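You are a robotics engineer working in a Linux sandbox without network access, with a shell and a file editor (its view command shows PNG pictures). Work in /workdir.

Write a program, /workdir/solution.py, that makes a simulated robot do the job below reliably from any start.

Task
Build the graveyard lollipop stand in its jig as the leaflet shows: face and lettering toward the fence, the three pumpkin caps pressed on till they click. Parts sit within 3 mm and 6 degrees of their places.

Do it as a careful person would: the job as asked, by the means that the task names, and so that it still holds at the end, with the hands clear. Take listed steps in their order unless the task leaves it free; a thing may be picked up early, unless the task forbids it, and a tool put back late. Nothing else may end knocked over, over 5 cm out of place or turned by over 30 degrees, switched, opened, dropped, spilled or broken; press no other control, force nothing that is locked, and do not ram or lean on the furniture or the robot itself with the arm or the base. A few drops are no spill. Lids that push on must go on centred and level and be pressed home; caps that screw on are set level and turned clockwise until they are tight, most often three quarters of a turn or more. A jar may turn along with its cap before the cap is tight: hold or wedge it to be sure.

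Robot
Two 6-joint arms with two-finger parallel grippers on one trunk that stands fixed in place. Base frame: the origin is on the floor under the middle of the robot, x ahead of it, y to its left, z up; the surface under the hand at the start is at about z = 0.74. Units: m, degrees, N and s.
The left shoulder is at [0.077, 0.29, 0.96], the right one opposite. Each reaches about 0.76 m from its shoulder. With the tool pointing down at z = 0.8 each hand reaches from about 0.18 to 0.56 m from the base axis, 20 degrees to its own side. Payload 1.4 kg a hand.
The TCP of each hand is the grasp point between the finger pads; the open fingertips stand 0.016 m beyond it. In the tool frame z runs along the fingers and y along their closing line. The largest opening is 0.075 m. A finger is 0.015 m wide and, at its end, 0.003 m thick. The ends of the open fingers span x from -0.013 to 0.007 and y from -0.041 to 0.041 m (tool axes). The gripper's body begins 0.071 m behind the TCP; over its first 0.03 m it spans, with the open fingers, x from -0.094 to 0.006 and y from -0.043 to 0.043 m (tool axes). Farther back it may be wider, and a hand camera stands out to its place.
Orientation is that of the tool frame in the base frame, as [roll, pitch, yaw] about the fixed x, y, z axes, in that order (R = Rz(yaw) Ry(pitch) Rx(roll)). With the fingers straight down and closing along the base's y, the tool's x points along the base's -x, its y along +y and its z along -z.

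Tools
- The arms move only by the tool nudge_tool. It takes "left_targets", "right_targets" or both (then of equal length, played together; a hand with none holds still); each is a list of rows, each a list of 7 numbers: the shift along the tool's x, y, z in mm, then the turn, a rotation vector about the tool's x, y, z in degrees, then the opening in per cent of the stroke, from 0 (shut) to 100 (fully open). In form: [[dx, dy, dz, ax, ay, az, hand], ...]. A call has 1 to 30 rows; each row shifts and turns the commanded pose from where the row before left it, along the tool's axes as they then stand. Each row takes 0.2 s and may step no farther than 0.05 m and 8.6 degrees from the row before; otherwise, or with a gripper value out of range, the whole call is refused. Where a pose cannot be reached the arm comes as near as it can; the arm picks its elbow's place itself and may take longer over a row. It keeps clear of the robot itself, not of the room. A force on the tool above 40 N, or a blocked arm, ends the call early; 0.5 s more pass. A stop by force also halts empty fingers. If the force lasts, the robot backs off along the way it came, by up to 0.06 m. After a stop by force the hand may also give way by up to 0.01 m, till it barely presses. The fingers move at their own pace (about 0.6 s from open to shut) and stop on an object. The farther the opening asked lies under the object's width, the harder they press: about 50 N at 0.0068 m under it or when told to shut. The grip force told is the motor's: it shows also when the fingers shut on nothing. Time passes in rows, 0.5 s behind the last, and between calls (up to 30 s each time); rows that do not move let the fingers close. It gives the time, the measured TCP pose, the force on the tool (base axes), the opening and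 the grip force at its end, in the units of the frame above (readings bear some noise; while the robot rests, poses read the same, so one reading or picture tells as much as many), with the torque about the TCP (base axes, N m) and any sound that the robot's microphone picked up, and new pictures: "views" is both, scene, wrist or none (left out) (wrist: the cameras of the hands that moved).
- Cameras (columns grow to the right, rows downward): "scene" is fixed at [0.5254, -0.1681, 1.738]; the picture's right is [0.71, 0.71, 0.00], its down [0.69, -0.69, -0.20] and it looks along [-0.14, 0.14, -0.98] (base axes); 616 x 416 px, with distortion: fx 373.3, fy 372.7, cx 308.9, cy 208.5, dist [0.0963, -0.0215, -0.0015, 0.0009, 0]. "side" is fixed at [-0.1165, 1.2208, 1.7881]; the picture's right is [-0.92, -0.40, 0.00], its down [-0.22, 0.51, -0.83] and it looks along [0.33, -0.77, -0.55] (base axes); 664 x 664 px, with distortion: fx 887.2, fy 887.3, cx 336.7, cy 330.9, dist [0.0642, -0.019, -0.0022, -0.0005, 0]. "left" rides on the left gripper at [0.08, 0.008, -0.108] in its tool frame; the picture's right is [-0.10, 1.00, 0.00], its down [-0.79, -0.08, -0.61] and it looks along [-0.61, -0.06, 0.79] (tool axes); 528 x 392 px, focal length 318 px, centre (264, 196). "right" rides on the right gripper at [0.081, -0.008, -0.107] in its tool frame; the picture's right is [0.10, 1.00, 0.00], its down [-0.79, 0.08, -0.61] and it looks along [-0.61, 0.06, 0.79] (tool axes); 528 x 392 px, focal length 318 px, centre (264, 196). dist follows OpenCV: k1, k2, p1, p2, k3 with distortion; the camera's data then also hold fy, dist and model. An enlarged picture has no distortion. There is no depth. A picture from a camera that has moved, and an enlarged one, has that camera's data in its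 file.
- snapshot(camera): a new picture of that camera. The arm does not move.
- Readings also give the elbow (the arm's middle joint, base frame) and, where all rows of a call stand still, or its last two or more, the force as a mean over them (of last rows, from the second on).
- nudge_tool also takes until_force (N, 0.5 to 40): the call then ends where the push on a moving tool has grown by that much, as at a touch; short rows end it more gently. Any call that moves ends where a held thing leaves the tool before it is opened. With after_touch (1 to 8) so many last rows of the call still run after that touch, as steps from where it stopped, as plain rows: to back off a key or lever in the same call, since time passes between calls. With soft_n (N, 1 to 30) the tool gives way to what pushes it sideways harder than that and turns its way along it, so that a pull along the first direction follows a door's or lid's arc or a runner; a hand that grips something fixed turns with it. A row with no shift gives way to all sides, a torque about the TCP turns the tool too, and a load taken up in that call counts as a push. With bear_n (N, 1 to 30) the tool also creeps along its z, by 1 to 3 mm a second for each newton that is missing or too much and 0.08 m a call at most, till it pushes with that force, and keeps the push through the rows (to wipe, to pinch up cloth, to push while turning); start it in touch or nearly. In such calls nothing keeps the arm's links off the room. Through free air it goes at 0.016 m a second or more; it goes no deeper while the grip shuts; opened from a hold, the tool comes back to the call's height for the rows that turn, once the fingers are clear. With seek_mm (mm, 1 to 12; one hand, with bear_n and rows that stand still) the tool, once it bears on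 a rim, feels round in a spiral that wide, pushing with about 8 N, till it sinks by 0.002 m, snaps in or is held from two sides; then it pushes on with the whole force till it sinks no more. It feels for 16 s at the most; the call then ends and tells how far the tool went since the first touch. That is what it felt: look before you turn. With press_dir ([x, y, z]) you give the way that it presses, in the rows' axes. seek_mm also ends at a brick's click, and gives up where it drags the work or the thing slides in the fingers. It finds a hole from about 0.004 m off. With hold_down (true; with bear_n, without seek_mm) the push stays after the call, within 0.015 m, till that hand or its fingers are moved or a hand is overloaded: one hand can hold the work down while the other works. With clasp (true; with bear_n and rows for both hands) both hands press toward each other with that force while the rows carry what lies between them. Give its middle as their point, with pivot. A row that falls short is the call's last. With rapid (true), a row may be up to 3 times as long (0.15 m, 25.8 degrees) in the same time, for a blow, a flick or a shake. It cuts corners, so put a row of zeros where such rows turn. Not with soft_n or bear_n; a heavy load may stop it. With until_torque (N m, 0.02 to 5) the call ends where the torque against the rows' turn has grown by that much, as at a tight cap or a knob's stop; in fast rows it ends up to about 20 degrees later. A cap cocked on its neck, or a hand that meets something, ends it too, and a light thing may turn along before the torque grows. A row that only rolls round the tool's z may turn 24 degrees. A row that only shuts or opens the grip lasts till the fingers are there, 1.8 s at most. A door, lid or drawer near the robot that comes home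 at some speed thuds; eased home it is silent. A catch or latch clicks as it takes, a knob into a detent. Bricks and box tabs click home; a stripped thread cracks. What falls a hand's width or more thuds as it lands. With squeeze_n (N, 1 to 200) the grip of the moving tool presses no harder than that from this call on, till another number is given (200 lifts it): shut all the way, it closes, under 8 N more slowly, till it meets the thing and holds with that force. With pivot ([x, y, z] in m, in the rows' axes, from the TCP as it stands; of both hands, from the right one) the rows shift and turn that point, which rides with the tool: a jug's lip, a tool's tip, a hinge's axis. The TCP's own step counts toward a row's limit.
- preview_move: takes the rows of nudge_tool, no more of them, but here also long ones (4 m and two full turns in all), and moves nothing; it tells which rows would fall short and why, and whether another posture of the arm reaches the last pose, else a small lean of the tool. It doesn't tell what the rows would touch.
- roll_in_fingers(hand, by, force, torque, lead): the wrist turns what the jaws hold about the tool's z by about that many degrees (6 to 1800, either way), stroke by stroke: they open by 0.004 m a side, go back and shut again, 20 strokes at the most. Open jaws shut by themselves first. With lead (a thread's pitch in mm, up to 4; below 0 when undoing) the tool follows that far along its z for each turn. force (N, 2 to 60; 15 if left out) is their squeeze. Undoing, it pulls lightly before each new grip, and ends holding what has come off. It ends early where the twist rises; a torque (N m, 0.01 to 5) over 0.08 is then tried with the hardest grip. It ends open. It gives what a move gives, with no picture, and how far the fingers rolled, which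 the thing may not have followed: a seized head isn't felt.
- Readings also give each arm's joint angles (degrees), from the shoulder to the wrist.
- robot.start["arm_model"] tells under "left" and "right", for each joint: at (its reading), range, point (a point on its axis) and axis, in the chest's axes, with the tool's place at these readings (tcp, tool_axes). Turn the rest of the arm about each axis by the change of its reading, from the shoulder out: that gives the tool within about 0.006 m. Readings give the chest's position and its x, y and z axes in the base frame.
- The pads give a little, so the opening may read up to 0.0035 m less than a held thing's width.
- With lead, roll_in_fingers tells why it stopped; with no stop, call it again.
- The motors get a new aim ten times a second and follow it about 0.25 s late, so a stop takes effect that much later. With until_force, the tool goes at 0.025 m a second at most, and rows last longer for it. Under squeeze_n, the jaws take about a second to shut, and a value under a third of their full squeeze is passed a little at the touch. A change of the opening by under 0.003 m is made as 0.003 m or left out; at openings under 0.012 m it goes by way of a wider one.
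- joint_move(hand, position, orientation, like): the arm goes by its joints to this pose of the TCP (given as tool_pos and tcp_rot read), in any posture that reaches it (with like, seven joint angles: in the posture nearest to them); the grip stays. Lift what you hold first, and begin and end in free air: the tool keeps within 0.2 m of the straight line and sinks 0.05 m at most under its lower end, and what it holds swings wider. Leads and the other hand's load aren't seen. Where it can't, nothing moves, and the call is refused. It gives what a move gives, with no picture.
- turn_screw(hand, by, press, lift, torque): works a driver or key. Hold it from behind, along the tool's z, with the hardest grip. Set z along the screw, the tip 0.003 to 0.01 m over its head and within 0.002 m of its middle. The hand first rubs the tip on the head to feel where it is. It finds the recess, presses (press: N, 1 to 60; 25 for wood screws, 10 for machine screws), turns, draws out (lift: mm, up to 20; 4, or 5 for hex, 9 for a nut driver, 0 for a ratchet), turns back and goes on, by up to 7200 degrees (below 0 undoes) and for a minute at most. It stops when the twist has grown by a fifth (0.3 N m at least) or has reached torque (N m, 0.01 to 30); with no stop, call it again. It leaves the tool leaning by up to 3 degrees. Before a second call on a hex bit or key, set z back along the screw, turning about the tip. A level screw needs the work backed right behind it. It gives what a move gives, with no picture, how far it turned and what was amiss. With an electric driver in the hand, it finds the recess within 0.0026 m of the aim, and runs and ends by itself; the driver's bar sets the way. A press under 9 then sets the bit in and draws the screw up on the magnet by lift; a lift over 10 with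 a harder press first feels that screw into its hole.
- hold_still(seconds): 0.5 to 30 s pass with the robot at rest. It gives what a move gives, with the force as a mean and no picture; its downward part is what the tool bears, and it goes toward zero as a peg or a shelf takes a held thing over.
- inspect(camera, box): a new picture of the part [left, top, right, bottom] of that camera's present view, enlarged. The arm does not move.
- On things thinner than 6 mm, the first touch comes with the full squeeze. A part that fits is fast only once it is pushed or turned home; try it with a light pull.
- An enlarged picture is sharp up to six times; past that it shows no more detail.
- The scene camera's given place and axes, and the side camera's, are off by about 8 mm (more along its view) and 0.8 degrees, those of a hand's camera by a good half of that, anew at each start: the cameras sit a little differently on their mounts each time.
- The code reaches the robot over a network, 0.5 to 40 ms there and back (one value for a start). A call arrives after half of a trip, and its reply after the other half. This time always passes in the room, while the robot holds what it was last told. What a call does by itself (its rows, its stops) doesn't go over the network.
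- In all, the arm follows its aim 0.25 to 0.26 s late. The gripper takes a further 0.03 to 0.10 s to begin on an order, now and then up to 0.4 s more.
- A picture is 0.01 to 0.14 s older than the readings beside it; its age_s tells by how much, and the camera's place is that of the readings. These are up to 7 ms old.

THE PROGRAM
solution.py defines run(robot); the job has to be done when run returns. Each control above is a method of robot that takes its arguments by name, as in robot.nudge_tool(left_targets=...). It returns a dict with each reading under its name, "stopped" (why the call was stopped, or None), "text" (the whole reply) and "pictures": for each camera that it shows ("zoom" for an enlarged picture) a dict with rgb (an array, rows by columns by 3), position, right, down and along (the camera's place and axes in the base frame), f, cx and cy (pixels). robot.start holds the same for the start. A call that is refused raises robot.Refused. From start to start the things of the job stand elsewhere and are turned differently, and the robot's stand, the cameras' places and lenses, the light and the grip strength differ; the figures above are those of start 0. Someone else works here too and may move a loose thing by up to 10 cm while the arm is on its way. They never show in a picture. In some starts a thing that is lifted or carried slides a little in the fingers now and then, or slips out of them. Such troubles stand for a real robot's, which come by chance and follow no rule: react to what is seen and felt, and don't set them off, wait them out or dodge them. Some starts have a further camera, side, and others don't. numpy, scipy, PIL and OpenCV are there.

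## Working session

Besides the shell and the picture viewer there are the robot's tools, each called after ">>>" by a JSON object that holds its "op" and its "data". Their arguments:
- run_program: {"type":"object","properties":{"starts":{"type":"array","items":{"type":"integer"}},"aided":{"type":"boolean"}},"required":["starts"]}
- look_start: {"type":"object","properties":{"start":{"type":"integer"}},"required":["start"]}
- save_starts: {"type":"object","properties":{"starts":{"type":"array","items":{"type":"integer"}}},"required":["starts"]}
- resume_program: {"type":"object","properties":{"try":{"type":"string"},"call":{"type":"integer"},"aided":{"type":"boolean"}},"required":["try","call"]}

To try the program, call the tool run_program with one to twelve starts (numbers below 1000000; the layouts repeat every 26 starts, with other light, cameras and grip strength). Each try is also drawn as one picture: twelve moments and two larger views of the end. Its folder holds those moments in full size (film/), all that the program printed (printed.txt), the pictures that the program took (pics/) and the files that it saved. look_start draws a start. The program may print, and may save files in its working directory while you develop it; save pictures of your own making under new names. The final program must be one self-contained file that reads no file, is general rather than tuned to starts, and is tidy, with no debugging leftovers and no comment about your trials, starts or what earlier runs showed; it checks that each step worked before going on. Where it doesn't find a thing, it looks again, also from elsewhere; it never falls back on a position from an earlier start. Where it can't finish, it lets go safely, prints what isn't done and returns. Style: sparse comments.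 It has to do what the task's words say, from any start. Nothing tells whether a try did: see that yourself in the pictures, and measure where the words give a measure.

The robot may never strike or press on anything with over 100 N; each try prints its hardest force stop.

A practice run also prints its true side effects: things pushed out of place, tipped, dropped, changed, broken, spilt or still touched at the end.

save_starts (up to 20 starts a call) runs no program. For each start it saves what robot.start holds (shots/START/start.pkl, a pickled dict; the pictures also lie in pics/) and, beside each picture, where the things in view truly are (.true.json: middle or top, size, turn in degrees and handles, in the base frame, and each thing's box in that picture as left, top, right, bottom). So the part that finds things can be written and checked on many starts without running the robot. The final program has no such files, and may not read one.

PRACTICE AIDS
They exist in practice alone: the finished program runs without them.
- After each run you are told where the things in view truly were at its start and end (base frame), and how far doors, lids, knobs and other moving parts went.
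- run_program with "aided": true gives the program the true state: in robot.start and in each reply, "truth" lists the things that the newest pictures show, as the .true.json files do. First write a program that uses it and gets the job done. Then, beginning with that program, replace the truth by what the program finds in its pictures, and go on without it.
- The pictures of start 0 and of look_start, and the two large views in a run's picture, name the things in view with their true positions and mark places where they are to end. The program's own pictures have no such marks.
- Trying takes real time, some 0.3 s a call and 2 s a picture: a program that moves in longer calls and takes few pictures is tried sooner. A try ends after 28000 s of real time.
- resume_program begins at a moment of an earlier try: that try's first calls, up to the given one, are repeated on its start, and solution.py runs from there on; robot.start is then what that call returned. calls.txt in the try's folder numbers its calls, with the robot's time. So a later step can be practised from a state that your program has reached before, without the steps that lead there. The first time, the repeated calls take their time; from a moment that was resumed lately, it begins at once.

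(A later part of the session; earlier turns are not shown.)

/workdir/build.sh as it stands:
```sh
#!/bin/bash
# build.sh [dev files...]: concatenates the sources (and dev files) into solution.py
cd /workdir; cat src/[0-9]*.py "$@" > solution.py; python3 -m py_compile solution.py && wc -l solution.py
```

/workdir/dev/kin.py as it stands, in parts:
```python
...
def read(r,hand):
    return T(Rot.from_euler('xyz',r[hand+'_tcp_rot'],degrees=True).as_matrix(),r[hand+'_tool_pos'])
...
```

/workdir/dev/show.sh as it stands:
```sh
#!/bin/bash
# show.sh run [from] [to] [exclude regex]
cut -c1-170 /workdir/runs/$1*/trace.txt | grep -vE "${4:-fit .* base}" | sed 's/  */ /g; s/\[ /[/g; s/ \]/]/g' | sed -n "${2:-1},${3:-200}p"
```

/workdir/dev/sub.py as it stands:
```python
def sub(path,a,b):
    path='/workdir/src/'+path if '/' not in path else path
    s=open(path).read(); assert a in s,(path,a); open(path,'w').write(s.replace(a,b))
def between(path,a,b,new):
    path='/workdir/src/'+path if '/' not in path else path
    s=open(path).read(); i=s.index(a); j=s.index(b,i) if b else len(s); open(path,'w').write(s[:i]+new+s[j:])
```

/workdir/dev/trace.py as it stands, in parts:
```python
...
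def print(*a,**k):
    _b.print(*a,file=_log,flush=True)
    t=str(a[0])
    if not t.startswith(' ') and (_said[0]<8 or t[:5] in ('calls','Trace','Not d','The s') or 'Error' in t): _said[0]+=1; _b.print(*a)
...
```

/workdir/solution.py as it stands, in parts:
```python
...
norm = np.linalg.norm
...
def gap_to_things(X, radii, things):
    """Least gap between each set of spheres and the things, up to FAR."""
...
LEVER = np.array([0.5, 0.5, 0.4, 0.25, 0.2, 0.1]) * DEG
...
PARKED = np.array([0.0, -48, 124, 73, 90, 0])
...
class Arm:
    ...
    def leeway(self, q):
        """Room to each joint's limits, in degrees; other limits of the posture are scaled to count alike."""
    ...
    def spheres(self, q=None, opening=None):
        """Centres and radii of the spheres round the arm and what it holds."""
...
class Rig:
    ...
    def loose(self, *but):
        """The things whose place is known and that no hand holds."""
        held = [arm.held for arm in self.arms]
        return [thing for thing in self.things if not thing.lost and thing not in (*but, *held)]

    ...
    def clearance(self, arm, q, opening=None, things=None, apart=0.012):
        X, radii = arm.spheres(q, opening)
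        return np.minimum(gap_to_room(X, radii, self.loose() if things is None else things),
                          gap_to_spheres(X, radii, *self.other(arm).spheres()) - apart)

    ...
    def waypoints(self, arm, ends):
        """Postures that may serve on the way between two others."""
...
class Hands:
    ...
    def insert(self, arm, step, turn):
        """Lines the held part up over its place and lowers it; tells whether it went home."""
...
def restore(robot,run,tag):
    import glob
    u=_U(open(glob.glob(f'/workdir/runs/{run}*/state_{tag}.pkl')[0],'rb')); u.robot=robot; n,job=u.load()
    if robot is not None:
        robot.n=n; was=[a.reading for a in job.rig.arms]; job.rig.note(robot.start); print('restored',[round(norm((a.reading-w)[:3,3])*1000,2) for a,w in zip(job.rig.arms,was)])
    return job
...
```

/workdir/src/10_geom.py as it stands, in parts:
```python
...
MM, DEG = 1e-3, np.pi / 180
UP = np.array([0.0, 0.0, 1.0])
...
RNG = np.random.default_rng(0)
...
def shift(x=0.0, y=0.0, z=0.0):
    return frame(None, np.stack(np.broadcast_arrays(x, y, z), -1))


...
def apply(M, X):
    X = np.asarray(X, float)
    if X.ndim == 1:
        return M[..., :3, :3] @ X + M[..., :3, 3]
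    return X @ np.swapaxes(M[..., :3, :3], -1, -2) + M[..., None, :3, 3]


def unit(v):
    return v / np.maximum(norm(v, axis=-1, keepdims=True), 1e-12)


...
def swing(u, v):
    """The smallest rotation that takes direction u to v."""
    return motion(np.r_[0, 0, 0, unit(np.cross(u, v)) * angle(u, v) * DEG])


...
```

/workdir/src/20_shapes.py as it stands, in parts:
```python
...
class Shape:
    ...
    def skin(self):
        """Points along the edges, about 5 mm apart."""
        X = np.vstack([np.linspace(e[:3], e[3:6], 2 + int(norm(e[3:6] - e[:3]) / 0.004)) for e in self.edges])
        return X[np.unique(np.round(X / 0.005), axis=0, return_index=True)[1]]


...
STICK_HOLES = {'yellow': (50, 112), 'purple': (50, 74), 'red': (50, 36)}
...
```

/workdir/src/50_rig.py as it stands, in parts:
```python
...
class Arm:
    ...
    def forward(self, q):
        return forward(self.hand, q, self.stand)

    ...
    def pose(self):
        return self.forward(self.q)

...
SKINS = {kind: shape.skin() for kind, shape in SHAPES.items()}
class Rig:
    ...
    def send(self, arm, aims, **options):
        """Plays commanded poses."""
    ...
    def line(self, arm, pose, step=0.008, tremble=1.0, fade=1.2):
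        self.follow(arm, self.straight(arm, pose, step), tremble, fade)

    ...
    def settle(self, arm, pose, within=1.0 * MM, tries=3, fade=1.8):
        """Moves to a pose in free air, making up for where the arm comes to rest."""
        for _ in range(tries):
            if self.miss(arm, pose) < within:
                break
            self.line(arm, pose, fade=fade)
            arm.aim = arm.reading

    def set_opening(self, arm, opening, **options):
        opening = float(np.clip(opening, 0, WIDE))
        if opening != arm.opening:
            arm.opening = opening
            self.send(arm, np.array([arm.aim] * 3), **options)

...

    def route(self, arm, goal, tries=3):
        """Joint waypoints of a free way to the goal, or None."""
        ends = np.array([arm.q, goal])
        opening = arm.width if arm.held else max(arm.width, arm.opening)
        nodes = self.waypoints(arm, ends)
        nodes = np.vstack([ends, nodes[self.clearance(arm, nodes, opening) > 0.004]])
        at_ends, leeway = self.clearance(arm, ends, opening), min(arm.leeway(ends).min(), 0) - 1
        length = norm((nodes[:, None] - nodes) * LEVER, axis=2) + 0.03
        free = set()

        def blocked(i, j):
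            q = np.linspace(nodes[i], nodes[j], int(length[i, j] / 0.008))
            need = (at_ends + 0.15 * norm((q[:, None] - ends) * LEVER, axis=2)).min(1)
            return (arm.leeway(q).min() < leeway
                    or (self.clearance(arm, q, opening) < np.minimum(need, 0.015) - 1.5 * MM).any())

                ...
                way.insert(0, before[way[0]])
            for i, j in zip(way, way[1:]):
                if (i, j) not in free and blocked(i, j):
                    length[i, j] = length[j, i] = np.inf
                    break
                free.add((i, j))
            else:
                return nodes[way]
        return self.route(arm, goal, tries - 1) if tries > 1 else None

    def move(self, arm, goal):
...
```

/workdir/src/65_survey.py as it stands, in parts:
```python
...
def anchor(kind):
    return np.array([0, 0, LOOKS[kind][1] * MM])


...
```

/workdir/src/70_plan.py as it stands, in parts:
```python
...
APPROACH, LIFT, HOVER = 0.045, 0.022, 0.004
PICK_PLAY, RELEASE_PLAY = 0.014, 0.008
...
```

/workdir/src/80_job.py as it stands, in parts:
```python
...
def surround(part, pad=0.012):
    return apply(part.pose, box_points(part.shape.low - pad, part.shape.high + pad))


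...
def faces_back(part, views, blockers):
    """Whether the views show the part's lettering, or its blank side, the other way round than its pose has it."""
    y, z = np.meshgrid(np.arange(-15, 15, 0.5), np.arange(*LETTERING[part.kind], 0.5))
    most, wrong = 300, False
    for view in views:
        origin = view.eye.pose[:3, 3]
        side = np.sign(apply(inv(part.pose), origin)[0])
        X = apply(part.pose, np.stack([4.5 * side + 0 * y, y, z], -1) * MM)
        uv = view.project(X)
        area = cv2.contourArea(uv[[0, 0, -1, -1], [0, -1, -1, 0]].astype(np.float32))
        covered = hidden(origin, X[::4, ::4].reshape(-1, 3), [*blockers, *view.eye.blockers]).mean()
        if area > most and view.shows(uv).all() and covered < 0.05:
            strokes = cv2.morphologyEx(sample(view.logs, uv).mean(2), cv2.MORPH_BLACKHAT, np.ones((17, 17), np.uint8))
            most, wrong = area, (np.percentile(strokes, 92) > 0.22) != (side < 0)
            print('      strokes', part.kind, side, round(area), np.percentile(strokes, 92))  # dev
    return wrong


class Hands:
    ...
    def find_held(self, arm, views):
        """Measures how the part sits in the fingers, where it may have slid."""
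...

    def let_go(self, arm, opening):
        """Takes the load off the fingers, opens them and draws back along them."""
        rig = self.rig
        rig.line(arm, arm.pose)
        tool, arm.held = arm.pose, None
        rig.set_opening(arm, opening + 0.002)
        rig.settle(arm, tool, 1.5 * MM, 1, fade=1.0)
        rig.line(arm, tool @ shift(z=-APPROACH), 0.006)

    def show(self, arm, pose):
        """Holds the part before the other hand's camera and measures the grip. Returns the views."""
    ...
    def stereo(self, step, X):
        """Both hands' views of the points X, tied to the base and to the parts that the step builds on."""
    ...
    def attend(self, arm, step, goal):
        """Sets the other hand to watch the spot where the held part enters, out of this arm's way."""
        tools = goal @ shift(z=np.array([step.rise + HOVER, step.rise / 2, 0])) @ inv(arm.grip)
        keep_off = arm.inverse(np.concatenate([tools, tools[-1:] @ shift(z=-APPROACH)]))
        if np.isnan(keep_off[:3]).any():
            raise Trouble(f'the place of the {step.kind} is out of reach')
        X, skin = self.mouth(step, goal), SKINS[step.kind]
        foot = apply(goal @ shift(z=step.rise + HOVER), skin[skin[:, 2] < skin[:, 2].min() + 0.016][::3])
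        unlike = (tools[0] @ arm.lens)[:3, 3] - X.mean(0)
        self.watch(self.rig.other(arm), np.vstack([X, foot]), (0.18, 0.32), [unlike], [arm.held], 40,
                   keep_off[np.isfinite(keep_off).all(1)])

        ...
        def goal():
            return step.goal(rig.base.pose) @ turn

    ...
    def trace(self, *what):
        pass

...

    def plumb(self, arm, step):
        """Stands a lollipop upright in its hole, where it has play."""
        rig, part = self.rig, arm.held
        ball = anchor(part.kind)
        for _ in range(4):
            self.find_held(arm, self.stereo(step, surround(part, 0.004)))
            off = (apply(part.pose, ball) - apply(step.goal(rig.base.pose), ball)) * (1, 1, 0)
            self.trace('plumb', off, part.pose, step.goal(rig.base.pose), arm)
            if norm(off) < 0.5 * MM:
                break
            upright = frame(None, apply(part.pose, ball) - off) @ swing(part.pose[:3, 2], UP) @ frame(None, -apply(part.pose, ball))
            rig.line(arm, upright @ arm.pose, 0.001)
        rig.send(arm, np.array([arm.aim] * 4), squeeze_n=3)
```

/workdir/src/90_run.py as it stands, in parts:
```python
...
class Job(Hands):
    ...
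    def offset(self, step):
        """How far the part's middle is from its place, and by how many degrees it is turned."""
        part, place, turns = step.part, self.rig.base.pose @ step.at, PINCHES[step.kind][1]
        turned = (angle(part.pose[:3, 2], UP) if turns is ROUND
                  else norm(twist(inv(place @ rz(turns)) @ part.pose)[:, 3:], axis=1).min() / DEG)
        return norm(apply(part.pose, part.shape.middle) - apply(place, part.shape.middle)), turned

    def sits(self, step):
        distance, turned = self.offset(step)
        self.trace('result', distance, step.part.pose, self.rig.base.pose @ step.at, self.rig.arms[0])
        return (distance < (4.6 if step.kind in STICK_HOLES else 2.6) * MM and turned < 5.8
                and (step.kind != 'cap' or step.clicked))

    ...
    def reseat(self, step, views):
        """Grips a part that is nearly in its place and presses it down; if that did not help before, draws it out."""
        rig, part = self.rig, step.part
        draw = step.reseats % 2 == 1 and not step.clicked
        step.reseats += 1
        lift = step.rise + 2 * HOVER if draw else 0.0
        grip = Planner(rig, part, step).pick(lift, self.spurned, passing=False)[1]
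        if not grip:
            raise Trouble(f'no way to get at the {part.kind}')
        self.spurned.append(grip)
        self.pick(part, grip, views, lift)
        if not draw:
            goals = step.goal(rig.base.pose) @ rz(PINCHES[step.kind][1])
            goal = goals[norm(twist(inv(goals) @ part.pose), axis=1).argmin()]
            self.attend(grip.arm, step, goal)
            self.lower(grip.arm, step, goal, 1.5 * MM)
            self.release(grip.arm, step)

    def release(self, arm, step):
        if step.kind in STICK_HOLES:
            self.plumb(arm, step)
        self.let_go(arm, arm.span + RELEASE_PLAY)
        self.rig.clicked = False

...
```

```bash
cd /workdir && cat src/30_vision.py
```

```text
# ------------------------------------------------------------------ vision

# Per material: log(r/g), log(b/g), their tolerances, and the range of log brightness.
COLOURS = {
    'green': (-0.39, -0.68, 0.14, 0.25, 3.0, 5.3),
    'bark': (0.31, -0.54, 0.14, 0.22, 2.0, 3.9),
    'white': (0.03, -0.33, 0.11, 0.17, 3.8, 6.0),
    'stone': (0.02, -0.30, 0.10, 0.16, 3.2, 4.9),
    'stick': (-0.02, -0.31, 0.10, 0.15, 4.1, 6.0),
    'wood': (0.15, -0.63, 0.11, 0.18, 3.3, 5.3),
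    'pine': (0.09, -0.55, 0.09, 0.14, 3.8, 5.4),
    'paper': (-0.03, -0.30, 0.08, 0.12, 4.1, 6.0),
    'black': (0.05, -0.30, 0.18, 0.20, 0.0, 4.0),
    'orange': (0.61, -1.12, 0.16, 0.30, 3.2, 5.0),
    'yellow': (0.28, -1.70, 0.15, 0.45, 3.2, 5.2),
    'purple': (0.73, 0.35, 0.30, 0.40, 2.6, 4.8),
    'red': (1.30, -0.60, 0.38, 0.32, 2.6, 4.8),
}
BASE_RGB = np.array([62.0, 97.0, 46.0])


def likeness(logs, material):
    red, blue, red_tol, blue_tol, dark, bright = COLOURS[material]
    r, g, b = logs[..., 0], logs[..., 1], logs[..., 2]
    level = (r + g + b) / 3
    off = (np.maximum(dark - level, 0) + np.maximum(level - bright, 0)) / 0.15
    return np.exp(-0.5 * (((r - g - red) / red_tol) ** 2 + ((b - g - blue) / blue_tol) ** 2 + off ** 2))


def sample(image, uv):
    uv = (uv - 0.5).astype(np.float32)
    return cv2.remap(image, uv[..., 0], uv[..., 1], cv2.INTER_LINEAR, borderMode=cv2.BORDER_REPLICATE)


class Eye:
    """A camera at one moment; all its pictures share the pose and the hands that stood in its way."""

    def __init__(self, guess, balance=1.0, blockers=()):
        self.guess, self.balance, self.blockers = guess, balance, list(blockers)

    @property
    def pose(self):
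        return self.guess.pose


class View:
    def __init__(self, picture, eye):
        self.eye, self.f = eye, picture['f']
        self.centre = np.array([picture['cx'], picture['cy']])
        self.size = np.array(picture['rgb'].shape[1::-1])
        self.picture, self.raw = picture, picture['rgb']
        self.rgb = cv2.GaussianBlur((self.raw * eye.balance).astype(np.float32), (0, 0), 0.8)
        self.logs = np.log(self.rgb + 8)
        self.maps = {}

    def pixels(self, local):
        return self.centre + self.f * local[..., :2] / np.maximum(local[..., 2:], 1e-3)

    def project(self, X):
        return self.pixels(apply(inv(self.eye.pose), X))

    def ground(self, uv, z):
        """Where the rays through these pixels meet the level z."""
        ray = np.concatenate([(uv - self.centre) / self.f, np.ones(np.shape(uv)[:-1] + (1,))], -1)
        ray = ray @ self.eye.pose[:3, :3].T
        return self.eye.pose[:3, 3] + ray * (z - self.eye.pose[2, 3]) / ray[..., 2:]

    def shows(self, uv, margin=3):
        return ((uv > margin) & (uv < self.size - margin)).all(-1)

    def colour(self, material, blur=0):
        if (material, blur) not in self.maps:
            self.maps[material, blur] = (cv2.GaussianBlur(self.colour(material), (0, 0), blur) if blur
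                                         else likeness(self.logs, material))
        return self.maps[material, blur]

    def contrast(self, blur):
        """Edge strength in eight directions, widened by blur."""
        if blur not in self.maps:
            if blur:
                width = np.ones((2 * int(blur / 2) + 1,) * 2, np.uint8)
                layers = [cv2.GaussianBlur(cv2.dilate(m, width), (0, 0), 0.7 * blur) for m in self.contrast(0)]
            else:
                smooth = cv2.GaussianBlur(np.log(self.rgb + 20), (0, 0), 1.0)
                gx, gy = (cv2.Sobel(smooth, cv2.CV_32F, i, 1 - i) / 8 for i in (1, 0))
                xx, xy, yy = (gx * gx).sum(2), (gx * gy).sum(2), (gy * gy).sum(2)
                power = xx + yy + 1e-9
                layers = []
                for a in np.arange(8) * np.pi / 8:
                    share = (xx * np.cos(a) ** 2 + xy * np.sin(2 * a) + yy * np.sin(a) ** 2) / power
                    layers.append((share ** 6 * power / (power + 0.06 ** 2)).astype(np.float32))
            self.maps[blur] = np.array(layers)
        return self.maps[blur]


def hidden(origin, X, blockers):
    """Which of the points X lie behind one of the (shape, pose) blockers."""
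    out = np.zeros(len(X), bool)
    length = norm(X - origin, axis=1)
    rays = unit(X - origin)
    for shape, pose in blockers:
        to = apply(pose, shape.middle) - origin
        near = ~out & (norm(np.cross(rays, to), axis=1) < shape.radius) & (norm(to) - shape.radius < length)
        if near.any():
            depth = shape.cast(apply(inv(pose), origin), rays[near] @ pose[:3, :3])[0]
            out[near] = depth < length[near] - 1.5 * MM
    return out


RIM, FOLD, MARK = range(3)


class Outline:
    """Points along the edges that a shape shows in a view, with normals that point outward."""

    def __init__(self, shape, pose, view, blockers=(), count=350, margin=-3):
        local = inv(view.eye.pose) @ pose
        origin = inv(local)[:3, 3]
        E, marks = shape.edges, shape.marks
        front1, front2 = (((origin - E[:, :3]) * E[:, k:k + 3]).sum(1) > 0 for k in (6, 9))
        E = E[(front1 != front2) | (front1 & ((E[:, 6:9] * E[:, 9:12]).sum(1) < 0.5))]
        marks = marks[(unit(origin - marks[:, :3]) * marks[:, 6:]).sum(1) > 0.15]
        a, b = np.vstack([E[:, :3], marks[:, :3]]), np.vstack([E[:, 3:6], marks[:, 3:6]])
        away = np.vstack([E[:, 6:9] + E[:, 9:12], np.cross(marks[:, 3:6] - marks[:, :3], marks[:, 6:])])
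        piece = np.r_[E[:, 12], np.full(len(marks), -1)].astype(int)

        ua, ub = view.pixels(apply(local, a)), view.pixels(apply(local, b))
        length = np.minimum(norm(ub - ua, axis=1), 3000)
        ends = np.cumsum(length)
        spots = np.arange(1.0, ends[-1], 2.0)
        k = np.searchsorted(ends, spots)
        X = b[k] + (a[k] - b[k]) * ((ends[k] - spots) / length[k])[:, None]
        Y = apply(local, X)
        keep = np.flatnonzero(view.shows(view.pixels(Y), -margin) & (Y[:, 2] > 0.03))
        keep = keep[::max(1, len(keep) // (2 * count))]
        k, X, Y = k[keep], X[keep], Y[keep]
        side = unit(np.cross(X - origin, b[k] - a[k]))
        side *= np.where((side * away[k]).sum(1) < 0, -1, 1)[:, None]
        pixel = Y[:, 2:] / view.f

        mark = piece[k] < 0
        inner, inner_piece, inner_normal = shape.cast(origin, X - 0.02 * MM * side - origin)
        outer, outer_piece, outer_normal = shape.cast(origin, X + 0.3 * pixel * side - origin)
        seen = np.isfinite(inner) & ((inner_piece == piece[k]) | (inner > 1 - 0.5 * MM / Y[:, 2]))
        material = shape.materials[np.where(mark, inner_piece, piece[k])]
        rim = ~np.isfinite(outer) | (shape.materials[outer_piece] != material)
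        fold = (inner_normal * outer_normal).sum(1) < 0.6
        keep = np.flatnonzero(seen & (mark | rim | fold))
        keep = keep[~hidden(view.eye.pose[:3, 3], apply(pose, X[keep]), [*blockers, *view.eye.blockers])]
        self.X, self.material = X[keep], material[keep]
        self.kind = np.where(mark, MARK, np.where(rim, RIM, FOLD))[keep]
        self.uv = view.pixels(Y[keep])
        self.normal = unit((side[keep] @ local[:3, :3].T)[:, :2])
        self.view = view

    def __len__(self):
        return len(self.X)

    def score(self, poses, blur):
        """How well the picture agrees with the outline at each pose, summed over its points."""
        view = self.view
        pick = np.arange(0, len(self), max(1, len(self) // 100))
        local = (inv(view.eye.pose) @ poses).astype(np.float32)
        uv = view.pixels(self.X[pick].astype(np.float32) @ local[:, :3, :3].transpose(0, 2, 1) + local[:, None, :3, 3])
        shown = view.shows(uv, 1)
        n = self.normal[pick]
        turn = np.round(np.arctan2(n[:, 1], n[:, 0]) * 8 / np.pi).astype(int) % 8
        ij = np.clip(uv, 0, view.size - 1).astype(int)
        total = view.contrast(blur)[turn, ij[..., 1], ij[..., 0]]
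        inward = -n * np.where(self.kind[pick] == MARK, -1, 1)[:, None] * (1.5 + blur)
        for material in set(self.material[pick]):
            of = self.material[pick] == material
            colour = view.colour(material, 0.6 * blur)
            total[:, of] += 0.7 * sample(colour, uv[:, of] + inward[of])
            total[:, of] -= 0.5 * sample(colour, uv[:, of] - inward[of]) * (self.kind[pick][of] != FOLD)
        return np.average(np.where(shown, total, 0.35), 1, np.where(self.kind[pick] == FOLD, 0.5, 1)) * len(self)

    def match(self, reach):
        """Offset along each normal to the likeliest edge within reach (pixels), and its strength."""
        view, gap = self.view, 8
        steps = np.arange(-2 * np.ceil(reach) - gap, 2 * np.ceil(reach) + gap + 1) / 2
        uv = self.uv[:, None] + steps[:, None] * self.normal[:, None]
        rgb = sample(view.rgb, uv)
        mid, inside, outside = slice(gap, -gap), slice(gap - 5, -gap - 5), slice(gap + 5, 5 - gap)
        rise = rgb[:, gap + 2:2 - gap] - rgb[:, gap - 2:-gap - 2]
        slope = norm(rise, axis=2)
        level = norm(rise / (rgb[:, mid] + 20), axis=2)
        strength = level ** 2 / (level ** 2 + 0.13 ** 2)
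        for material in set(self.material):
            of = self.material == material
            like = likeness(np.log(rgb[of] + 8), material)
            kind = self.kind[of, None]
            dark = np.where(rise[of, :, 1] > 0, 1.0, 0.6 if material == 'black' else 0.0)
            strength[of] *= np.where(kind == MARK, dark * (0.25 + 0.75 * like[:, outside]),
                                     np.where(kind == RIM, (0.4 + 0.6 * like[:, inside]) * (1 - 0.4 * like[:, outside]),
                                              0.6 * (0.3 + 0.7 * np.minimum(like[:, inside], like[:, outside]))))
        peak = np.zeros(slope.shape, bool)
        peak[:, 1:-1] = (slope[:, 1:-1] >= slope[:, :-2]) & (slope[:, 1:-1] > slope[:, 2:])
        strength *= peak & view.shows(uv[:, mid], 2) & (np.abs(steps[mid]) <= reach)
        j = np.clip((strength * np.exp(-(steps[mid] / reach) ** 2)).argmax(1), 1, slope.shape[1] - 2)
        i = np.arange(len(j))
        bend = np.minimum(slope[i, j - 1] - 2 * slope[i, j] + slope[i, j + 1], -1e-6)
        return steps[mid][j] + np.clip(0.25 * (slope[i, j - 1] - slope[i, j + 1]) / bend, -0.5, 0.5), strength[i, j]

    def jacobian(self, pose):
        """Change of each point's place along its normal with a small motion of the shape."""
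        X = apply(pose, self.X)
        eye = self.view.eye.pose
        Y = apply(inv(eye), X)
        g = np.c_[self.normal, -(self.normal * Y[:, :2]).sum(1) / Y[:, 2]] * self.view.f / Y[:, 2:] @ eye[:3, :3].T
        return np.c_[g, np.cross(X, g)]


def search(shape, guess, views, blockers=(), particles=1500):
    """Coarse match by annealed sampling; returns the best z of the guess."""
    outlines = [Outline(shape, guess.pose, view, blockers, 150, 60) for view in views]
    outlines = [o for o in outlines if len(o) > 5]
    if not outlines:
        return np.zeros(6)
    J = np.vstack([o.jacobian(guess.pose) for o in outlines]) @ guess.gain()
    seen = J.T @ J / len(J)
    blurs = [b for b in (12, 6, 3) if b < 0.8 * np.sqrt(np.trace(seen))] + [1.5]
    count = sum(map(len, outlines))
    z = 1.3 * RNG.standard_normal((particles, 6))
    z[0] = 0
    for blur in np.repeat(blurs, 3):
        poses = guess.at(z)
        score = sum(o.score(poses, blur) for o in outlines) / count - 0.004 * (z * z).sum(1)
        best = z[np.argsort(-score)[:particles // 40]]
        jitter = np.linalg.cholesky(np.linalg.inv(seen / (0.5 * blur) ** 2 + 6 * np.eye(6)))
        steps = RNG.standard_normal((20 * len(best), 6)) @ jitter.T * RNG.uniform(0.3, 1.2, (20 * len(best), 1))
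        z = np.vstack([best, np.repeat(best, 20, 0) + steps])
    return z[0]


class Fit:
    """Pose of a shape from picture edges; the poses of the eyes give way as far as they are uncertain."""

    def __init__(self, shape, guess, views, blockers=(), start=None):
        eyes = list(dict.fromkeys(view.eye for view in views))
        z = np.zeros((1 + len(eyes), 6))
        z[0] = search(shape, guess, views, blockers) if start is None else start
        cov = np.eye(z.size)
        self.support, self.points = 0.0, 0
        for reach in (7.0, 6.0, 5.0, 3.5, 2.5, 2.0):
            found = []
            for view in views:
                k = 1 + eyes.index(view.eye)
                pose = view.eye.pose @ inv(view.eye.guess.at(z[k])) @ guess.at(z[0])
                outline = Outline(shape, pose, view, blockers)
                if len(outline):
                    J = outline.jacobian(pose)
                    A = np.zeros((len(J), z.size))
                    A[:, :6], A[:, 6 * k:6 * k + 6] = J @ guess.gain(), -J @ view.eye.guess.gain()
                    found.append((A, *outline.match(reach), outline.kind != FOLD))
            if not found:
                self.support, self.points = 0.0, 0
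                break
            A, offset, strength, firm = map(np.concatenate, zip(*found))
            step = np.zeros(z.size)
            for scale in np.geomspace(reach / 2, max(0.6, reach / 5), 6):
                weight = strength / (1 + ((offset - A @ step) / scale) ** 2) ** 2 / (1 + scale) ** 2
                cov = np.linalg.inv(A.T @ (A * weight[:, None]) + np.eye(z.size))
                step = cov @ (A.T @ (weight * offset) - z.ravel())
            z += step.reshape(z.shape)
            agree = (np.abs(offset - A @ step) < 1.3) * np.minimum(strength / 0.3, 1)
            self.points = int(firm.sum())
            self.support = float(agree[firm].sum() / max(self.points, 1))
        self.z = z[0]
        self.eyes = {eye: eye.guess.at(moved) for eye, moved in zip(eyes, z[1:])}
        self.guess = guess.narrowed(z[0], cov[:6, :6])
        self.pose = self.guess.pose
        self.seen = shape, views, blockers

    def seen_by(self, view):
        """The pose as it appears to the view's eye."""
        return view.eye.pose @ inv(self.eyes[view.eye]) @ self.pose

    def merit(self):
        """The support, weighted by how well edges and colours agree."""
        shape, views, blockers = self.seen
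        outlines = [Outline(shape, self.seen_by(view), view, blockers) for view in views]
        total = sum(o.score(self.seen_by(o.view)[None], 1.5)[0] for o in outlines if len(o))
        return self.support * total / (sum(map(len, outlines)) + 10)


def sight(eye, shape, pose, views, blockers=(), least=0.55):
    """Corrects the eye's pose by a shape of known pose. Returns the fit, or None if it is poor."""
    prior = eye.guess
    stand_in = Guess(pose, about=prior.about)
    stand_in.root = prior.root
    eye.guess = Guess(prior.pose)
    fit = Fit(shape, stand_in, views, blockers)
    if fit.support < least or fit.points < 30:
        eye.guess = prior
        return None
    eye.guess = Guess(pose @ inv(fit.pose) @ prior.pose, about=prior.about)
    eye.guess.root = fit.guess.root
    return fit
```

```bash
cd /workdir && python3 -c "
import cv2,numpy as np
I=[cv2.imread('runs/027_start0/fit_%s_purple.jpg'%k) for k in ('114','119')]
print([i.shape for i in I]); cv2.imwrite('/tmp/m0.png',np.hstack([i[:,:] for i in I])[:,::1])
im=cv2.imread('/tmp/m0.png'); cv2.imwrite('/tmp/m0.png',cv2.resize(im,None,fx=0.75,fy=0.75,interpolation=cv2.INTER_AREA))"; dev/show.sh 027_start0 1 900 "fit .*base|find " | awk '/STEP 3 /,/STEP 4 /' | cut -c1-130 | head -24
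```

```text
[(784, 1056, 3), (784, 1056, 3)]
 STEP 3 purple
 checkpoint 3 call 412
 [421] survey lost: []
 [421] examine purple [-234. -224. -15.] tilt 83
 fit 96 purple sup 0.79 n 959 z [-0.1 -0.3 0.4 0.1 -0.1 -0.3] sd 1.56
 fit 97 purple sup 0.80 n 955 z [-0.1 -0.3 0.4 -0.1 0.1 -0.3] sd 1.56
 fit 98 purple sup 0.27 n 775 z [0.3 -0.2 0.6 0.2 -0.3 0.1] sd 1.89
 fit 99 purple sup 0.80 n 959 z [0.3 0.1 0.4 -0.1 0.4 4.7] sd 1.56
 fit 100 purple sup 0.79 n 963 z [-0.6 -0.3 0.4 0.2 -0.2 -5.3] sd 1.56
 result 409.8 [-334.6 -225.1 -4.4 39.7 76.6 -47.] F [-0.2 0.4 -0.2] w 75.0 
 [431] pick right purple w26 play 14 tilt 7 at [-4. 0. 90.]
 fit 101 purple sup 0.75 n 578 z [0.5 -0.5 -1. -0.1 0.2 0.3] sd 2.10
 fit 102 purple sup 0.81 n 1539 z [-0.4 0.6 0.8 -0.1 -0.5 -0.2] sd 0.82
 shut [-0.9 0. 0.2] [-0.6 0.4 0.2 0.1 0.1 0.3] F [-0.7 0.8 0.3] w 24.3 
 [442] hand_over to left w4 tilt 40 at [0. 0. 45.] gap 6.7
 fit 103 purple sup 0.88 n 774 z [-0.3 0.4 -0.4 -0.2 -0.3 -0.1] sd 1.71
 fit 104 purple sup 0.91 n 276 z [-0.3 -0. 0.5 -0. 0.3 -0.1] sd 0.43
 fit 105 purple sup 0.88 n 1046 z [-0. -0. -0. -0. 0. 0.1] sd 0.43
 shut [-0.1 0. 0.7] [0.3 0.6 0.2 0. 0.2 -0.8] F [-0.2 -0.1 0.2] w 3.0 
 [463] let_go right w 24.1 F [0.1 1.1 -0.9]
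 [466] insert left tilt 40 at [-0. 0. 44.]
 fit 108 purple sup 0.60 n 730 z [-1.3 0.5 1.4 -0.6 -0.4 0.6] sd 1.68
 fit 109 purple sup 0.60 n 732 z [-0.4 0.3 0.6 -0.3 -0. 0.5] sd 2.26
 fit 110 purple sup 0.59 n 728 z [-0.2 0.1 0.3 -0.2 0. 0.4] sd 1.95
```

View /tmp/m0.png

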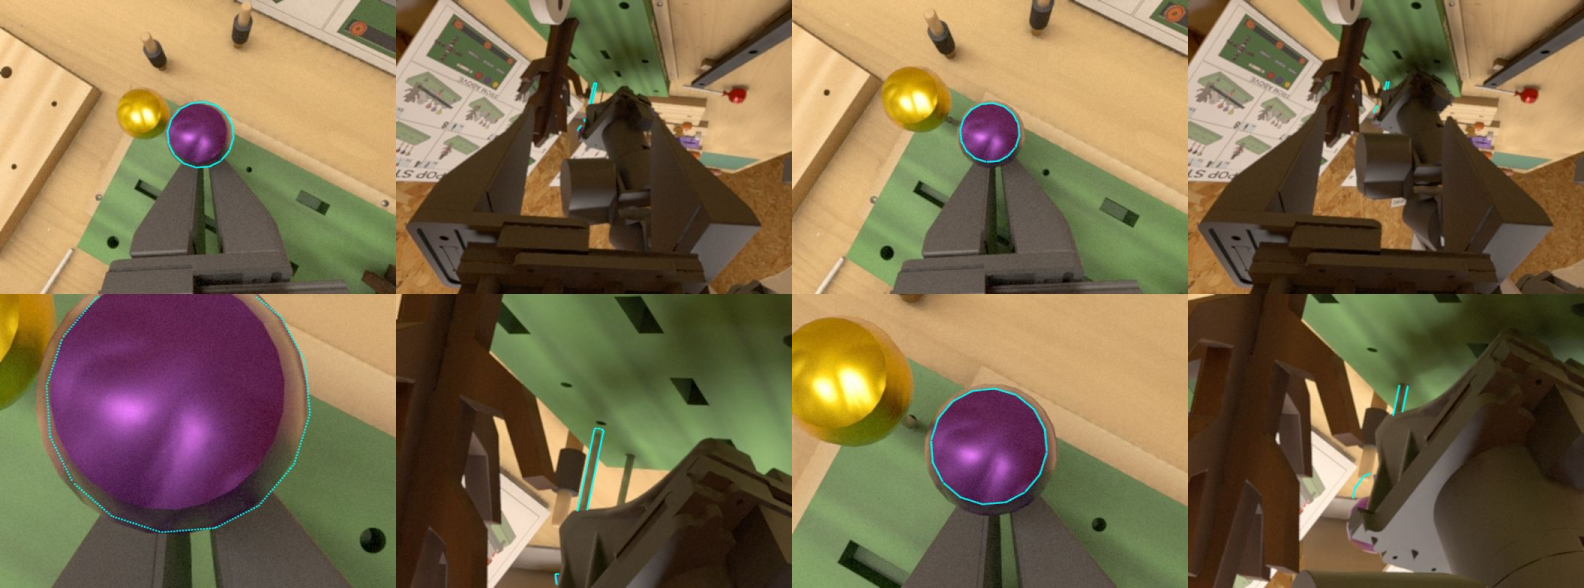

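```bash
cd /workdir && cat > dev/off.py <<'E'
import sys,os,time,builtins; sys.path.insert(0,'/workdir/dev'); os.chdir('/tmp')
exec(open('/workdir/solution.py').read())
P=builtins.print
np.set_printoptions(precision=1,suppress=True,linewidth=200)
def gaps(rig,arm,q,opening=None):
    X,r=arm.spheres(q[None],opening)
    return {t.kind+str(k):round(gap_to_things(X,r,[t])[0]*1000,1) for k,t in enumerate(rig.loose()) if gap_to_things(X,r,[t])[0]<0.02}
E
cat > /tmp/e.py <<'E'
exec(open('/workdir/dev/off.py').read())
job=restore(None,'027_start3',1); rig=job.rig; L,R=rig.arms
L.read=PARKED.copy()
P(R.q,R.leeway(R.q),rig.clearance(R,R.q[None],R.width)*1000,gaps(rig,R,R.q),R.width,R.opening,gaps(rig,R,PARKED))
ends=np.array([R.q,PARKED]); N=rig.waypoints(R,ends); c=rig.clearance(R,N,R.opening); P(len(N),(c>0.004).sum())
N=N[c>0.004]; d=norm((N-R.q)*LEVER,axis=1)
for k in np.argsort(d)[:8]:
    q=np.linspace(R.q,N[k],10); P(N[k],rig.clearance(R,q,R.opening)*1000,R.leeway(q).min())
E
python3 /tmp/e.py
```

```text
[-1.3 72.8 31.1 77.7 59.3 86.9] [117.2  45.5   4.2   7.7  55.3  32.8] [3.5] {'pegged13': np.float64(3.5)} 0.0185 0.019000000000000003 {}
41 37
[-1.3 64.8 31.1 77.7 59.3 86.9] [ 3.8  4.   2.2  0.6 -1.2 -2.8 -4.3 -4.  -0.9  4.7] 4.241331869851422
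[ 2.9 57.8 39.3 82.  59.3 91.9] [ 3.8  2.  -0.2 -2.6 -5.2 -5.3 -2.5  5.1 15.6 25. ] 3.476039747183137
[-1.3 54.8 31.1 77.7 59.3 86.9] [ 3.8  1.7 -2.  -4.1  4.7 19.9 25.  25.  25.  25. ] 4.2403883927439665
[ 4.3 52.4 41.6 72.1 32.4 79.2] [ 3.8  4.4  3.2  3.8 18.9 25.  25.  25.  25.  25. ] 4.243808107774916
[-1.3 47.8 46.1 77.7 59.3 86.9] [ 3.8  3.6  2.4  1.4  3.4 17.3 25.  25.  25.  25. ] 4.243808107774916
[16.9 60.2 21.1 59.4 37.  46.2] [ 3.8 -2.3 -7.3  2.1 25.  25.  25.  25.  25.  25. ] 0.2596229747138004
[ -2.4  50.3  47.8  66.1  82.1 104.8] [ 3.8  1.3 -3.4  2.  13.2 21.4 25.  25.  25.  25. ] 4.243808107774916
[-1.3 32.8 56.1 77.7 59.3 86.9] [ 3.8  2.6  0.5 13.1 25.  25.  25.  25.  25.  25. ] 4.243808107774916
```

```bash
cd /workdir && cat > /tmp/p.py <<'E'
import sys; sys.path.insert(0,'dev')
from sub import *
between('50_rig.py','    def route(self, arm, goal, tries=3):','        nodes = self.waypoints(arm, ends)','''    def way_out(self, arm, q, opening):
        """Small steps that back the hand out of a cramped posture."""
        way, leeway = [q], min(arm.leeway(q).min(), 0)
        while len(way) < 16 and self.clearance(arm, way[-1][None], opening)[0] < 0.015:
            steps = way[-1] + unit(RNG.standard_normal((150, 6))) * 0.007 / LEVER
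            steps = steps[arm.leeway(steps).min(1) >= leeway]
            if not len(steps):
                break
            tool = arm.forward(way[-1])
            moved = arm.forward(steps)[:, :3, 3] - tool[:3, 3]
            way.append(steps[np.argmax(self.clearance(arm, steps, opening) + 0.15 * moved @ (UP - tool[:3, 2]))])
        return np.array(way)

    def route(self, arm, goal):
        """Joint waypoints of a free way to the goal, or None."""
        opening = arm.width if arm.held else max(arm.width, arm.opening)
        way = self.connect(arm, np.array([arm.q, goal]), opening, 1.5 * MM)
        for slack in (1.5, 3, 5):
            if way is None:
                first, last = (self.way_out(arm, q, opening) for q in (arm.q, goal))
                way = self.connect(arm, np.array([first[-1], last[-1]]), opening, slack * MM)
                way = way if way is None else np.vstack([first[:-1], way, last[-2::-1]])
        return way

    def connect(self, arm, ends, opening, slack):
''')
sub('50_rig.py','np.minimum(need, 0.015) - 1.5 * MM).any())','np.minimum(need, 0.015) - slack).any())')
sub('50_rig.py','''        return self.route(arm, goal, tries - 1) if tries > 1 else None
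''','''        return None
''')
sub('80_job.py','''        """Takes the load off the fingers, opens them and draws back along them."""
        rig = self.rig
        rig.line(arm, arm.pose)
        tool, arm.held = arm.pose, None
        rig.set_opening(arm, opening + 0.002)
        rig.settle(arm, tool, 1.5 * MM, 1, fade=1.0)
        rig.line(arm, tool @ shift(z=-APPROACH), 0.006)
''','''        """Takes the load off the fingers, opens them and draws back along them."""
        rig = self.rig
        if loaded:
            rig.line(arm, arm.pose)
        tool, arm.held = arm.pose, None
        rig.set_opening(arm, opening + 0.002)
        rig.settle(arm, tool, 1.5 * MM, 1, fade=1.0)
        rig.line(arm, tool @ shift(z=-APPROACH), 0.006)
''')
sub('80_job.py','def let_go(self, arm, opening):','def let_go(self, arm, opening, loaded=True):')
between('80_job.py','    def plumb(self, arm, step):',None,'''    def plumb(self, arm, step):
        """Stands a lollipop upright in its hole, where it has play, and eases the grip."""
        rig, part, ball = self.rig, arm.held, anchor(step.kind)
        for _ in range(4):
            self.find_held(arm, self.stereo(step, surround(part, 0.004)))
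            top = apply(part.pose, ball)
            off = (top - apply(step.goal(rig.base.pose), ball)) * (1, 1, 0)
            self.trace('plumb', off, part.pose, step.goal(rig.base.pose), arm)
            if norm(off) < 0.6 * MM:
                break
            rig.line(arm, shift(*(top - off)) @ swing(part.pose[:3, 2], UP) @ shift(*-top) @ arm.pose, 0.001)
        rig.line(arm, arm.pose)
        rig.send(arm, np.array([arm.aim] * 4), squeeze_n=3)

''')
sub('90_run.py','''        if step.kind in STICK_HOLES:
            self.plumb(arm, step)
        self.let_go(arm, arm.span + RELEASE_PLAY)
''','''        if step.kind in STICK_HOLES:
            self.plumb(arm, step)
        self.let_go(arm, arm.span + RELEASE_PLAY, step.kind not in STICK_HOLES)
''')
sub('90_run.py','''        return (distance < (4.6 if step.kind in STICK_HOLES else 2.6) * MM and turned < 5.8
                and (step.kind != 'cap' or step.clicked))''','''        leaning = step.kind in STICK_HOLES and (step.reseats > 2 or step.done)
        return distance < (4.6 if leaning else 2.7) * MM and turned < 5.8 and (step.kind != 'cap' or step.clicked)''')
sub('90_run.py','''        draw = step.reseats % 2 == 1 and not step.clicked
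''','''        draw = step.reseats % 2 == 1 and not step.clicked and self.offset(step)[0] > 4.6 * MM
''')
sub('80_job.py','''        unlike = (tools[0] @ arm.lens)[:3, 3] - X.mean(0)
''','''        if step.kind in STICK_HOLES:
            foot = np.vstack([foot, apply(goal, skin[skin[:, 2] > anchor(step.kind)[2]][::6])])
        unlike = (tools[0] @ arm.lens)[:3, 3] - X.mean(0)
''')
E
python3 /tmp/p.py && ./build.sh dev/trace.py dev/harness.py && cat > /tmp/e.py <<'E'
exec(open('/workdir/dev/off.py').read())
job=restore(None,'027_start3',1); rig=job.rig; L,R=rig.arms
L.read=PARKED.copy()
for k in range(3):
    t=time.time(); w=rig.route(R,PARKED); P(None if w is None else (rig.clearance(R,w,R.opening)*1000),time.time()-t)
s=SKINS['red']; P(len(s),(s[:,2]>anchor('red')[2]).sum(),(s[:,2] < s[:, 2].min() + 0.016).sum())
E
python3 /tmp/e.py; cat src/65_survey.py
```

```text
2627 solution.py
[ 3.8  4.8  4.7  4.2  4.2  4.3  3.8  4.2  4.3  4.7  4.9  8.5 15.4 25. ] 1.4811241626739502
[ 3.8  4.6  4.5  4.3  4.7  4.7  4.6  4.7  3.5  4.8  5.8 11.1 18.2 25. ] 1.4078776836395264
[ 3.8  4.9  4.3  4.7  4.7  4.8  4.9  5.   4.8  4.7  4.5  8.  13.2 18.3 25. ] 1.5638413429260254
136 45 4
# ------------------------------------------------------------------ survey

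BENCH = (-0.37, 0.24), (-0.42, 0.37)
UPRIGHT, ON_BACK, ON_FRONT = np.eye(4), ry(90), ry(-90)

# Per kind: its most telling material, how high that sits on it (mm), and the ways in which it comes to rest.
LOOKS = {
    'pegged': ('bark', 35, [UPRIGHT, ON_BACK]), 'forked': ('bark', 90, [UPRIGHT, ON_BACK]),
    'ghost': ('white', 40, [UPRIGHT, ON_BACK, ON_FRONT]), 'cross': ('stone', 49, [UPRIGHT, ON_BACK]),
    'round': ('stone', 30, [UPRIGHT, ON_BACK]), 'pointed': ('stone', 30, [UPRIGHT, ON_BACK]),
    'post': ('black', 11, [UPRIGHT, ON_BACK]), 'rail': ('black', 4.5, [UPRIGHT, ON_BACK]),
    'cap': ('orange', 9, [UPRIGHT, ON_BACK, ry(145)]), 'leaflet': ('paper', 20, [ry(28.7)]),
    'rack': ('pine', 0, [UPRIGHT]), 'tray': ('pine', 0, [UPRIGHT]),
    **{colour: (colour, 90, [ry(83)]) for colour in STICK_HOLES},
}


def mosaic(robot, wide, X, zoom=3):
    """One sharp picture, pieced together from enlargements, of the part of the scene view that shows the points X."""
    uv = wide.project(X)
    uv = uv[wide.shows(uv, 0)]
    low, high = np.floor(uv.min(0)), np.ceil(uv.max(0))
    size = tuple(int(v) for v in zoom * (high - low))
    f, centre = zoom * wide.f, zoom * (wide.centre - low)

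    def paste(picture, canvas):
        k = f / picture['f']
        corner = centre - 0.5 - k * (np.array([picture['cx'], picture['cy']]) - 0.5)
        return cv2.warpAffine(picture['rgb'], np.c_[k * np.eye(2), corner], size, canvas, cv2.INTER_LINEAR,
                              cv2.BORDER_TRANSPARENT)

    canvas = paste(wide.picture, np.zeros((*size[::-1], 3), np.uint8))
    tile = wide.size / zoom
    rows = np.floor((uv[:, 1] - low[1]) / (tile[1] - 6))
    for row in np.unique(rows):
        u = uv[rows == row, 0]
        for left in np.arange(u.min(), u.max() + 1, tile[0] - 6):
            corner = np.clip((left - 3, low[1] + row * (tile[1] - 6) - 3), 0, wide.size - tile)
            box = [int(v) for v in (*corner, *(corner + tile))]
            canvas = paste(robot.inspect(camera='scene', box=box)['pictures']['zoom'], canvas)
    return View({'rgb': canvas, 'f': f, 'cx': centre[0], 'cy': centre[1]}, wide.eye)


def anchor(kind):
    return np.array([0, 0, LOOKS[kind][1] * MM])


def rested(kind, turn):
    """The pose, so turned, in which a thing stands on the level zero with its anchor over the origin."""
    pose = turn @ frame(None, -anchor(kind))
    return shift(z=-apply(pose, np.vstack(SHAPES[kind].corners))[:, 2].min()) @ pose


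def ground_level(X, supports, inset=0.0):
    """Height of the bench, or of the flat-topped things on it, under the points."""
    level = np.full(X.shape[:-1], TABLE_Z)
    for thing in supports:
        over = (np.abs(apply(inv(thing.pose), X)[..., :2]) < thing.shape.high[:2] - inset).all(-1)
        level[over] = np.maximum(level[over], thing.pose[2, 3])
    return level


def draped(kind, pose, supports):
    """A lying pose, tilted onto whatever it would cut through."""
    a, b = grid(np.arange(-40, 41, 4), np.arange(-40, 41, 4))
    about = frame(None, apply(pose, anchor(kind)))
    poses = about @ rx(a) @ ry(b) @ inv(about) @ pose
    X = apply(poses, SKINS[kind][::2])
    lift = (ground_level(X, supports, 0.002) - X[..., 2]).max(1)
    if pose[2, 2] > 0.7 or lift[len(a) // 2] < 0.003:
        return pose
    k = (lift + 0.1 * MM * np.hypot(a, b)).argmin()
    return shift(z=lift[k]) @ poses[k]


def likely_poses(thing, view, spots, blockers, turns, yaws=None, count=6):
    """The best few resting poses for a thing, by a sweep over the spots (points on what it may lie on)."""
    kind, shape, material = thing.kind, thing.shape, LOOKS[thing.kind][0]
    size = norm(np.vstack(shape.corners) - anchor(kind), axis=1).max()
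    origin, found = view.eye.pose[:3, 3], []
    for turn in turns:
        rest = rested(kind, turn)
        X = spots + apply(rest, anchor(kind))
        uv = view.project(X)
        ij = np.clip(uv, 0, view.size - 1).astype(int)
        fitting = view.colour(material, 2)[ij[:, 1], ij[:, 0]] * view.shows(uv)
        keep = np.argsort(-fitting)[:6000]
        keep = keep[fitting[keep] > (0.25 if material != 'pine' else -1)]
        keep = keep[~hidden(origin, X[keep], [*blockers, *view.eye.blockers])]
        cells = np.floor(spots[keep, :2] / 0.16) @ (1, 100)
        period = 360 / len(PINCHES[kind][1]) if kind in PINCHES and turn is UPRIGHT else 360
        for cell in np.unique(cells):
            at = spots[keep[cells == cell]]
            middle = at[norm(at - at.mean(0), axis=1).argmin()]
            blur = (3 if size < 0.04 else 6) * max(1, round(view.f * MM / norm(middle - origin)))
            for yaw in np.arange(0, period, max(5, 0.008 / size / DEG)) if yaws is None else yaws:
                outline = Outline(shape, frame(None, middle) @ rz(yaw) @ rest, view, (), 60, 300)
                if len(outline):
                    poses = frame(None, at) @ rz(yaw) @ rest
                    score = outline.score(poses, blur) / len(outline)
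                    found += [(score[k], poses[k]) for k in np.argsort(-score)[:4]]
    best = []
    for _, pose in sorted(found, key=lambda entry: -entry[0])[:400]:
        corners = apply(pose, box_points(shape.low, shape.high))
        if all(norm(corners - other, axis=1).max() > 0.008 + size / 5 for _, other in best):
            best.append((pose, corners))
    return [pose for pose, _ in best[:count]]


def best_fit(thing, poses, views, blockers, mm=(3, 3, 1), degrees=(1.5, 1.5, 3)):
    """The fit, begun at one of the poses, that agrees best with the views; None if there is no fair one."""
    fits = [Fit(thing.shape, Guess(pose, mm, degrees, frame(None, apply(pose, anchor(thing.kind)))), views, blockers)
            for pose in poses]
    return max((fit for fit in fits if fit.support > 0.5 and fit.points > 20), key=lambda fit: fit.merit, default=None)


class Survey:
    """Keeps track of the things on the bench with the scene camera."""

    AREAS = {'leaflet': ((0.06, 0.28), (-0.22, 0.22)), 'rack': ((-0.28, 0.14), (-0.38, -0.16)),
             'tray': ((-0.28, 0.18), (0.14, 0.36))}

    def __init__(self, rig, parts, camera, balance):
        self.rig, self.parts, self.camera, self.balance = rig, parts, camera, balance
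        self.holders = {kind: Thing(kind) for kind in self.AREAS}
        self.blocks = Thing('blocks')
        self.phantoms = []
        for part in parts:
            part.racked = part.kind in RACK_PLACES
        rig.things += [*self.holders.values(), self.blocks, *parts]

    def view(self):
        """The whole bench, with the camera's pose tied to the base."""
        rig = self.rig
        picture = straightened(rig.robot.snapshot(camera='scene')['pictures']['scene'])
        eye = Eye(Guess(self.camera, (3, 3, 8), 0.6), self.balance, rig.hands())
        view = mosaic(rig.robot, View(picture, eye), self.spots(*BENCH, 0.02))
        if sight(eye, rig.base.shape, rig.base.pose, [view], rig.blockers(rig.base)):
            self.camera = eye.pose
        return view

    def supports(self):
        return [thing for thing in self.rig.loose() if thing.kind in ('base', 'rack', 'tray')]

    def spots(self, xs, ys, step, supports=()):
        """A grid, given in the base's frame, on the bench and the supports."""
        x, y = grid(np.arange(*xs, step), np.arange(*ys, step))
        X = apply(self.rig.base.pose, np.c_[x, y, 0 * x])
        return np.c_[X[:, :2], ground_level(X, supports)]

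    def confirm(self, thing, view):
        """Marks a thing as lost if the view shows that it has left its place."""
        if not thing.lost:
            guess = Guess(thing.pose, 1.5, 1.0, frame(None, apply(thing.pose, thing.shape.middle)))
            fit = Fit(thing.shape, guess, [view], self.rig.blockers(thing))
            moved = norm(apply(fit.pose, thing.shape.middle) - guess.about[:3, 3]) > 0.005
            thing.lost = fit.points > 20 and (fit.support < 0.4 or moved)

    def find_holder(self, holder, view):
        racked = [part for part in self.parts if part.racked and holder.kind == 'rack']
        pieces = [(material, apply(pose, corners) / MM)
                  for shape, pose in [(holder.shape, np.eye(4))] + [(part.shape, RACK_PLACES[part.kind]) for part in racked]
                  for material, corners in zip(shape.materials, shape.corners)]
        loaded = Thing(holder.kind, shape=Shape(pieces, floor=-1)) if racked else holder
        blockers = self.rig.blockers(holder, *racked)
        poses = likely_poses(loaded, view, self.spots(*self.AREAS[holder.kind], 0.006), blockers, LOOKS[holder.kind][2],
                             np.arange(-36, 37, 3), 4)
        fit = best_fit(loaded, poses, [view], blockers, (3, 3, 0.5), (0.3, 0.3, 3))
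        if fit:
            holder.put(fit.pose)
            for part in racked:
                part.put(fit.pose @ RACK_PLACES[part.kind])
        elif holder.pose is not None:
            holder.lost = False

    def find(self, part, view):
        """Searches a view for a part."""
        spots, turns = self.spots(*BENCH, 0.003, self.supports()), LOOKS[part.kind][2]
        blocked = part.kind == 'rail' and not part.handled
        if blocked:
            spots[:, 2] = TABLE_Z - self.blocks.shape.low[2]
        blockers = self.rig.blockers(self.blocks)
        poses = likely_poses(part, view, spots, blockers, turns[:1] if part.kind in ('cap', 'rail') else turns)
        poses = [draped(part.kind, pose, self.supports()) for pose in poses
                 if all(kind != part.kind or norm(apply(pose, anchor(kind)) - at) > 0.01 for kind, at in self.phantoms)]
        fit = best_fit(part, poses, [view], blockers)
        self.trace(part, fit)
        if fit and fit.merit > 0.42:
            part.put(fit.pose)
            part.racked = False
            if blocked:
                self.blocks.put(fit.pose)

    def trace(self, *what):
        pass

    def update(self, view, wanted):
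        """Checks the holders and the wanted parts, and searches for those that are not where they were."""
        for thing in [*self.holders.values(), *wanted]:
            self.confirm(thing, view)
        racked = [part for part in wanted if part.racked]
        self.holders['rack'].lost |= bool(racked) and all(part.lost for part in racked)
        for holder in self.holders.values():
            if holder.lost:
                self.find_holder(holder, view)
                for part in racked:
                    self.confirm(part, view)
        for part in sorted(wanted, key=lambda part: -part.shape.radius):
            if part.lost:
                self.find(part, view)
```

```bash
cd /workdir && cat > /tmp/p.py <<'E'
import sys; sys.path.insert(0,'dev')
from sub import *
sub('80_job.py','most, wrong = 300, False','most, wrong = 900 if part.racked else 400, False')
sub('80_job.py','''            most, wrong = area, (np.percentile(strokes, 92) > 0.22) != (side < 0)
            print('      strokes', part.kind, side, round(area), np.percentile(strokes, 92))  # dev
''','''            darkness = np.percentile(strokes, 92)
            most, wrong = area, darkness < 0.16 if side < 0 else darkness > 0.25
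            print('      strokes', part.kind, side, round(area), np.percentile(strokes, 92))  # dev
''')
E
python3 /tmp/p.py && ./build.sh dev/trace.py dev/harness.py
```

```text
2628 solution.py
```

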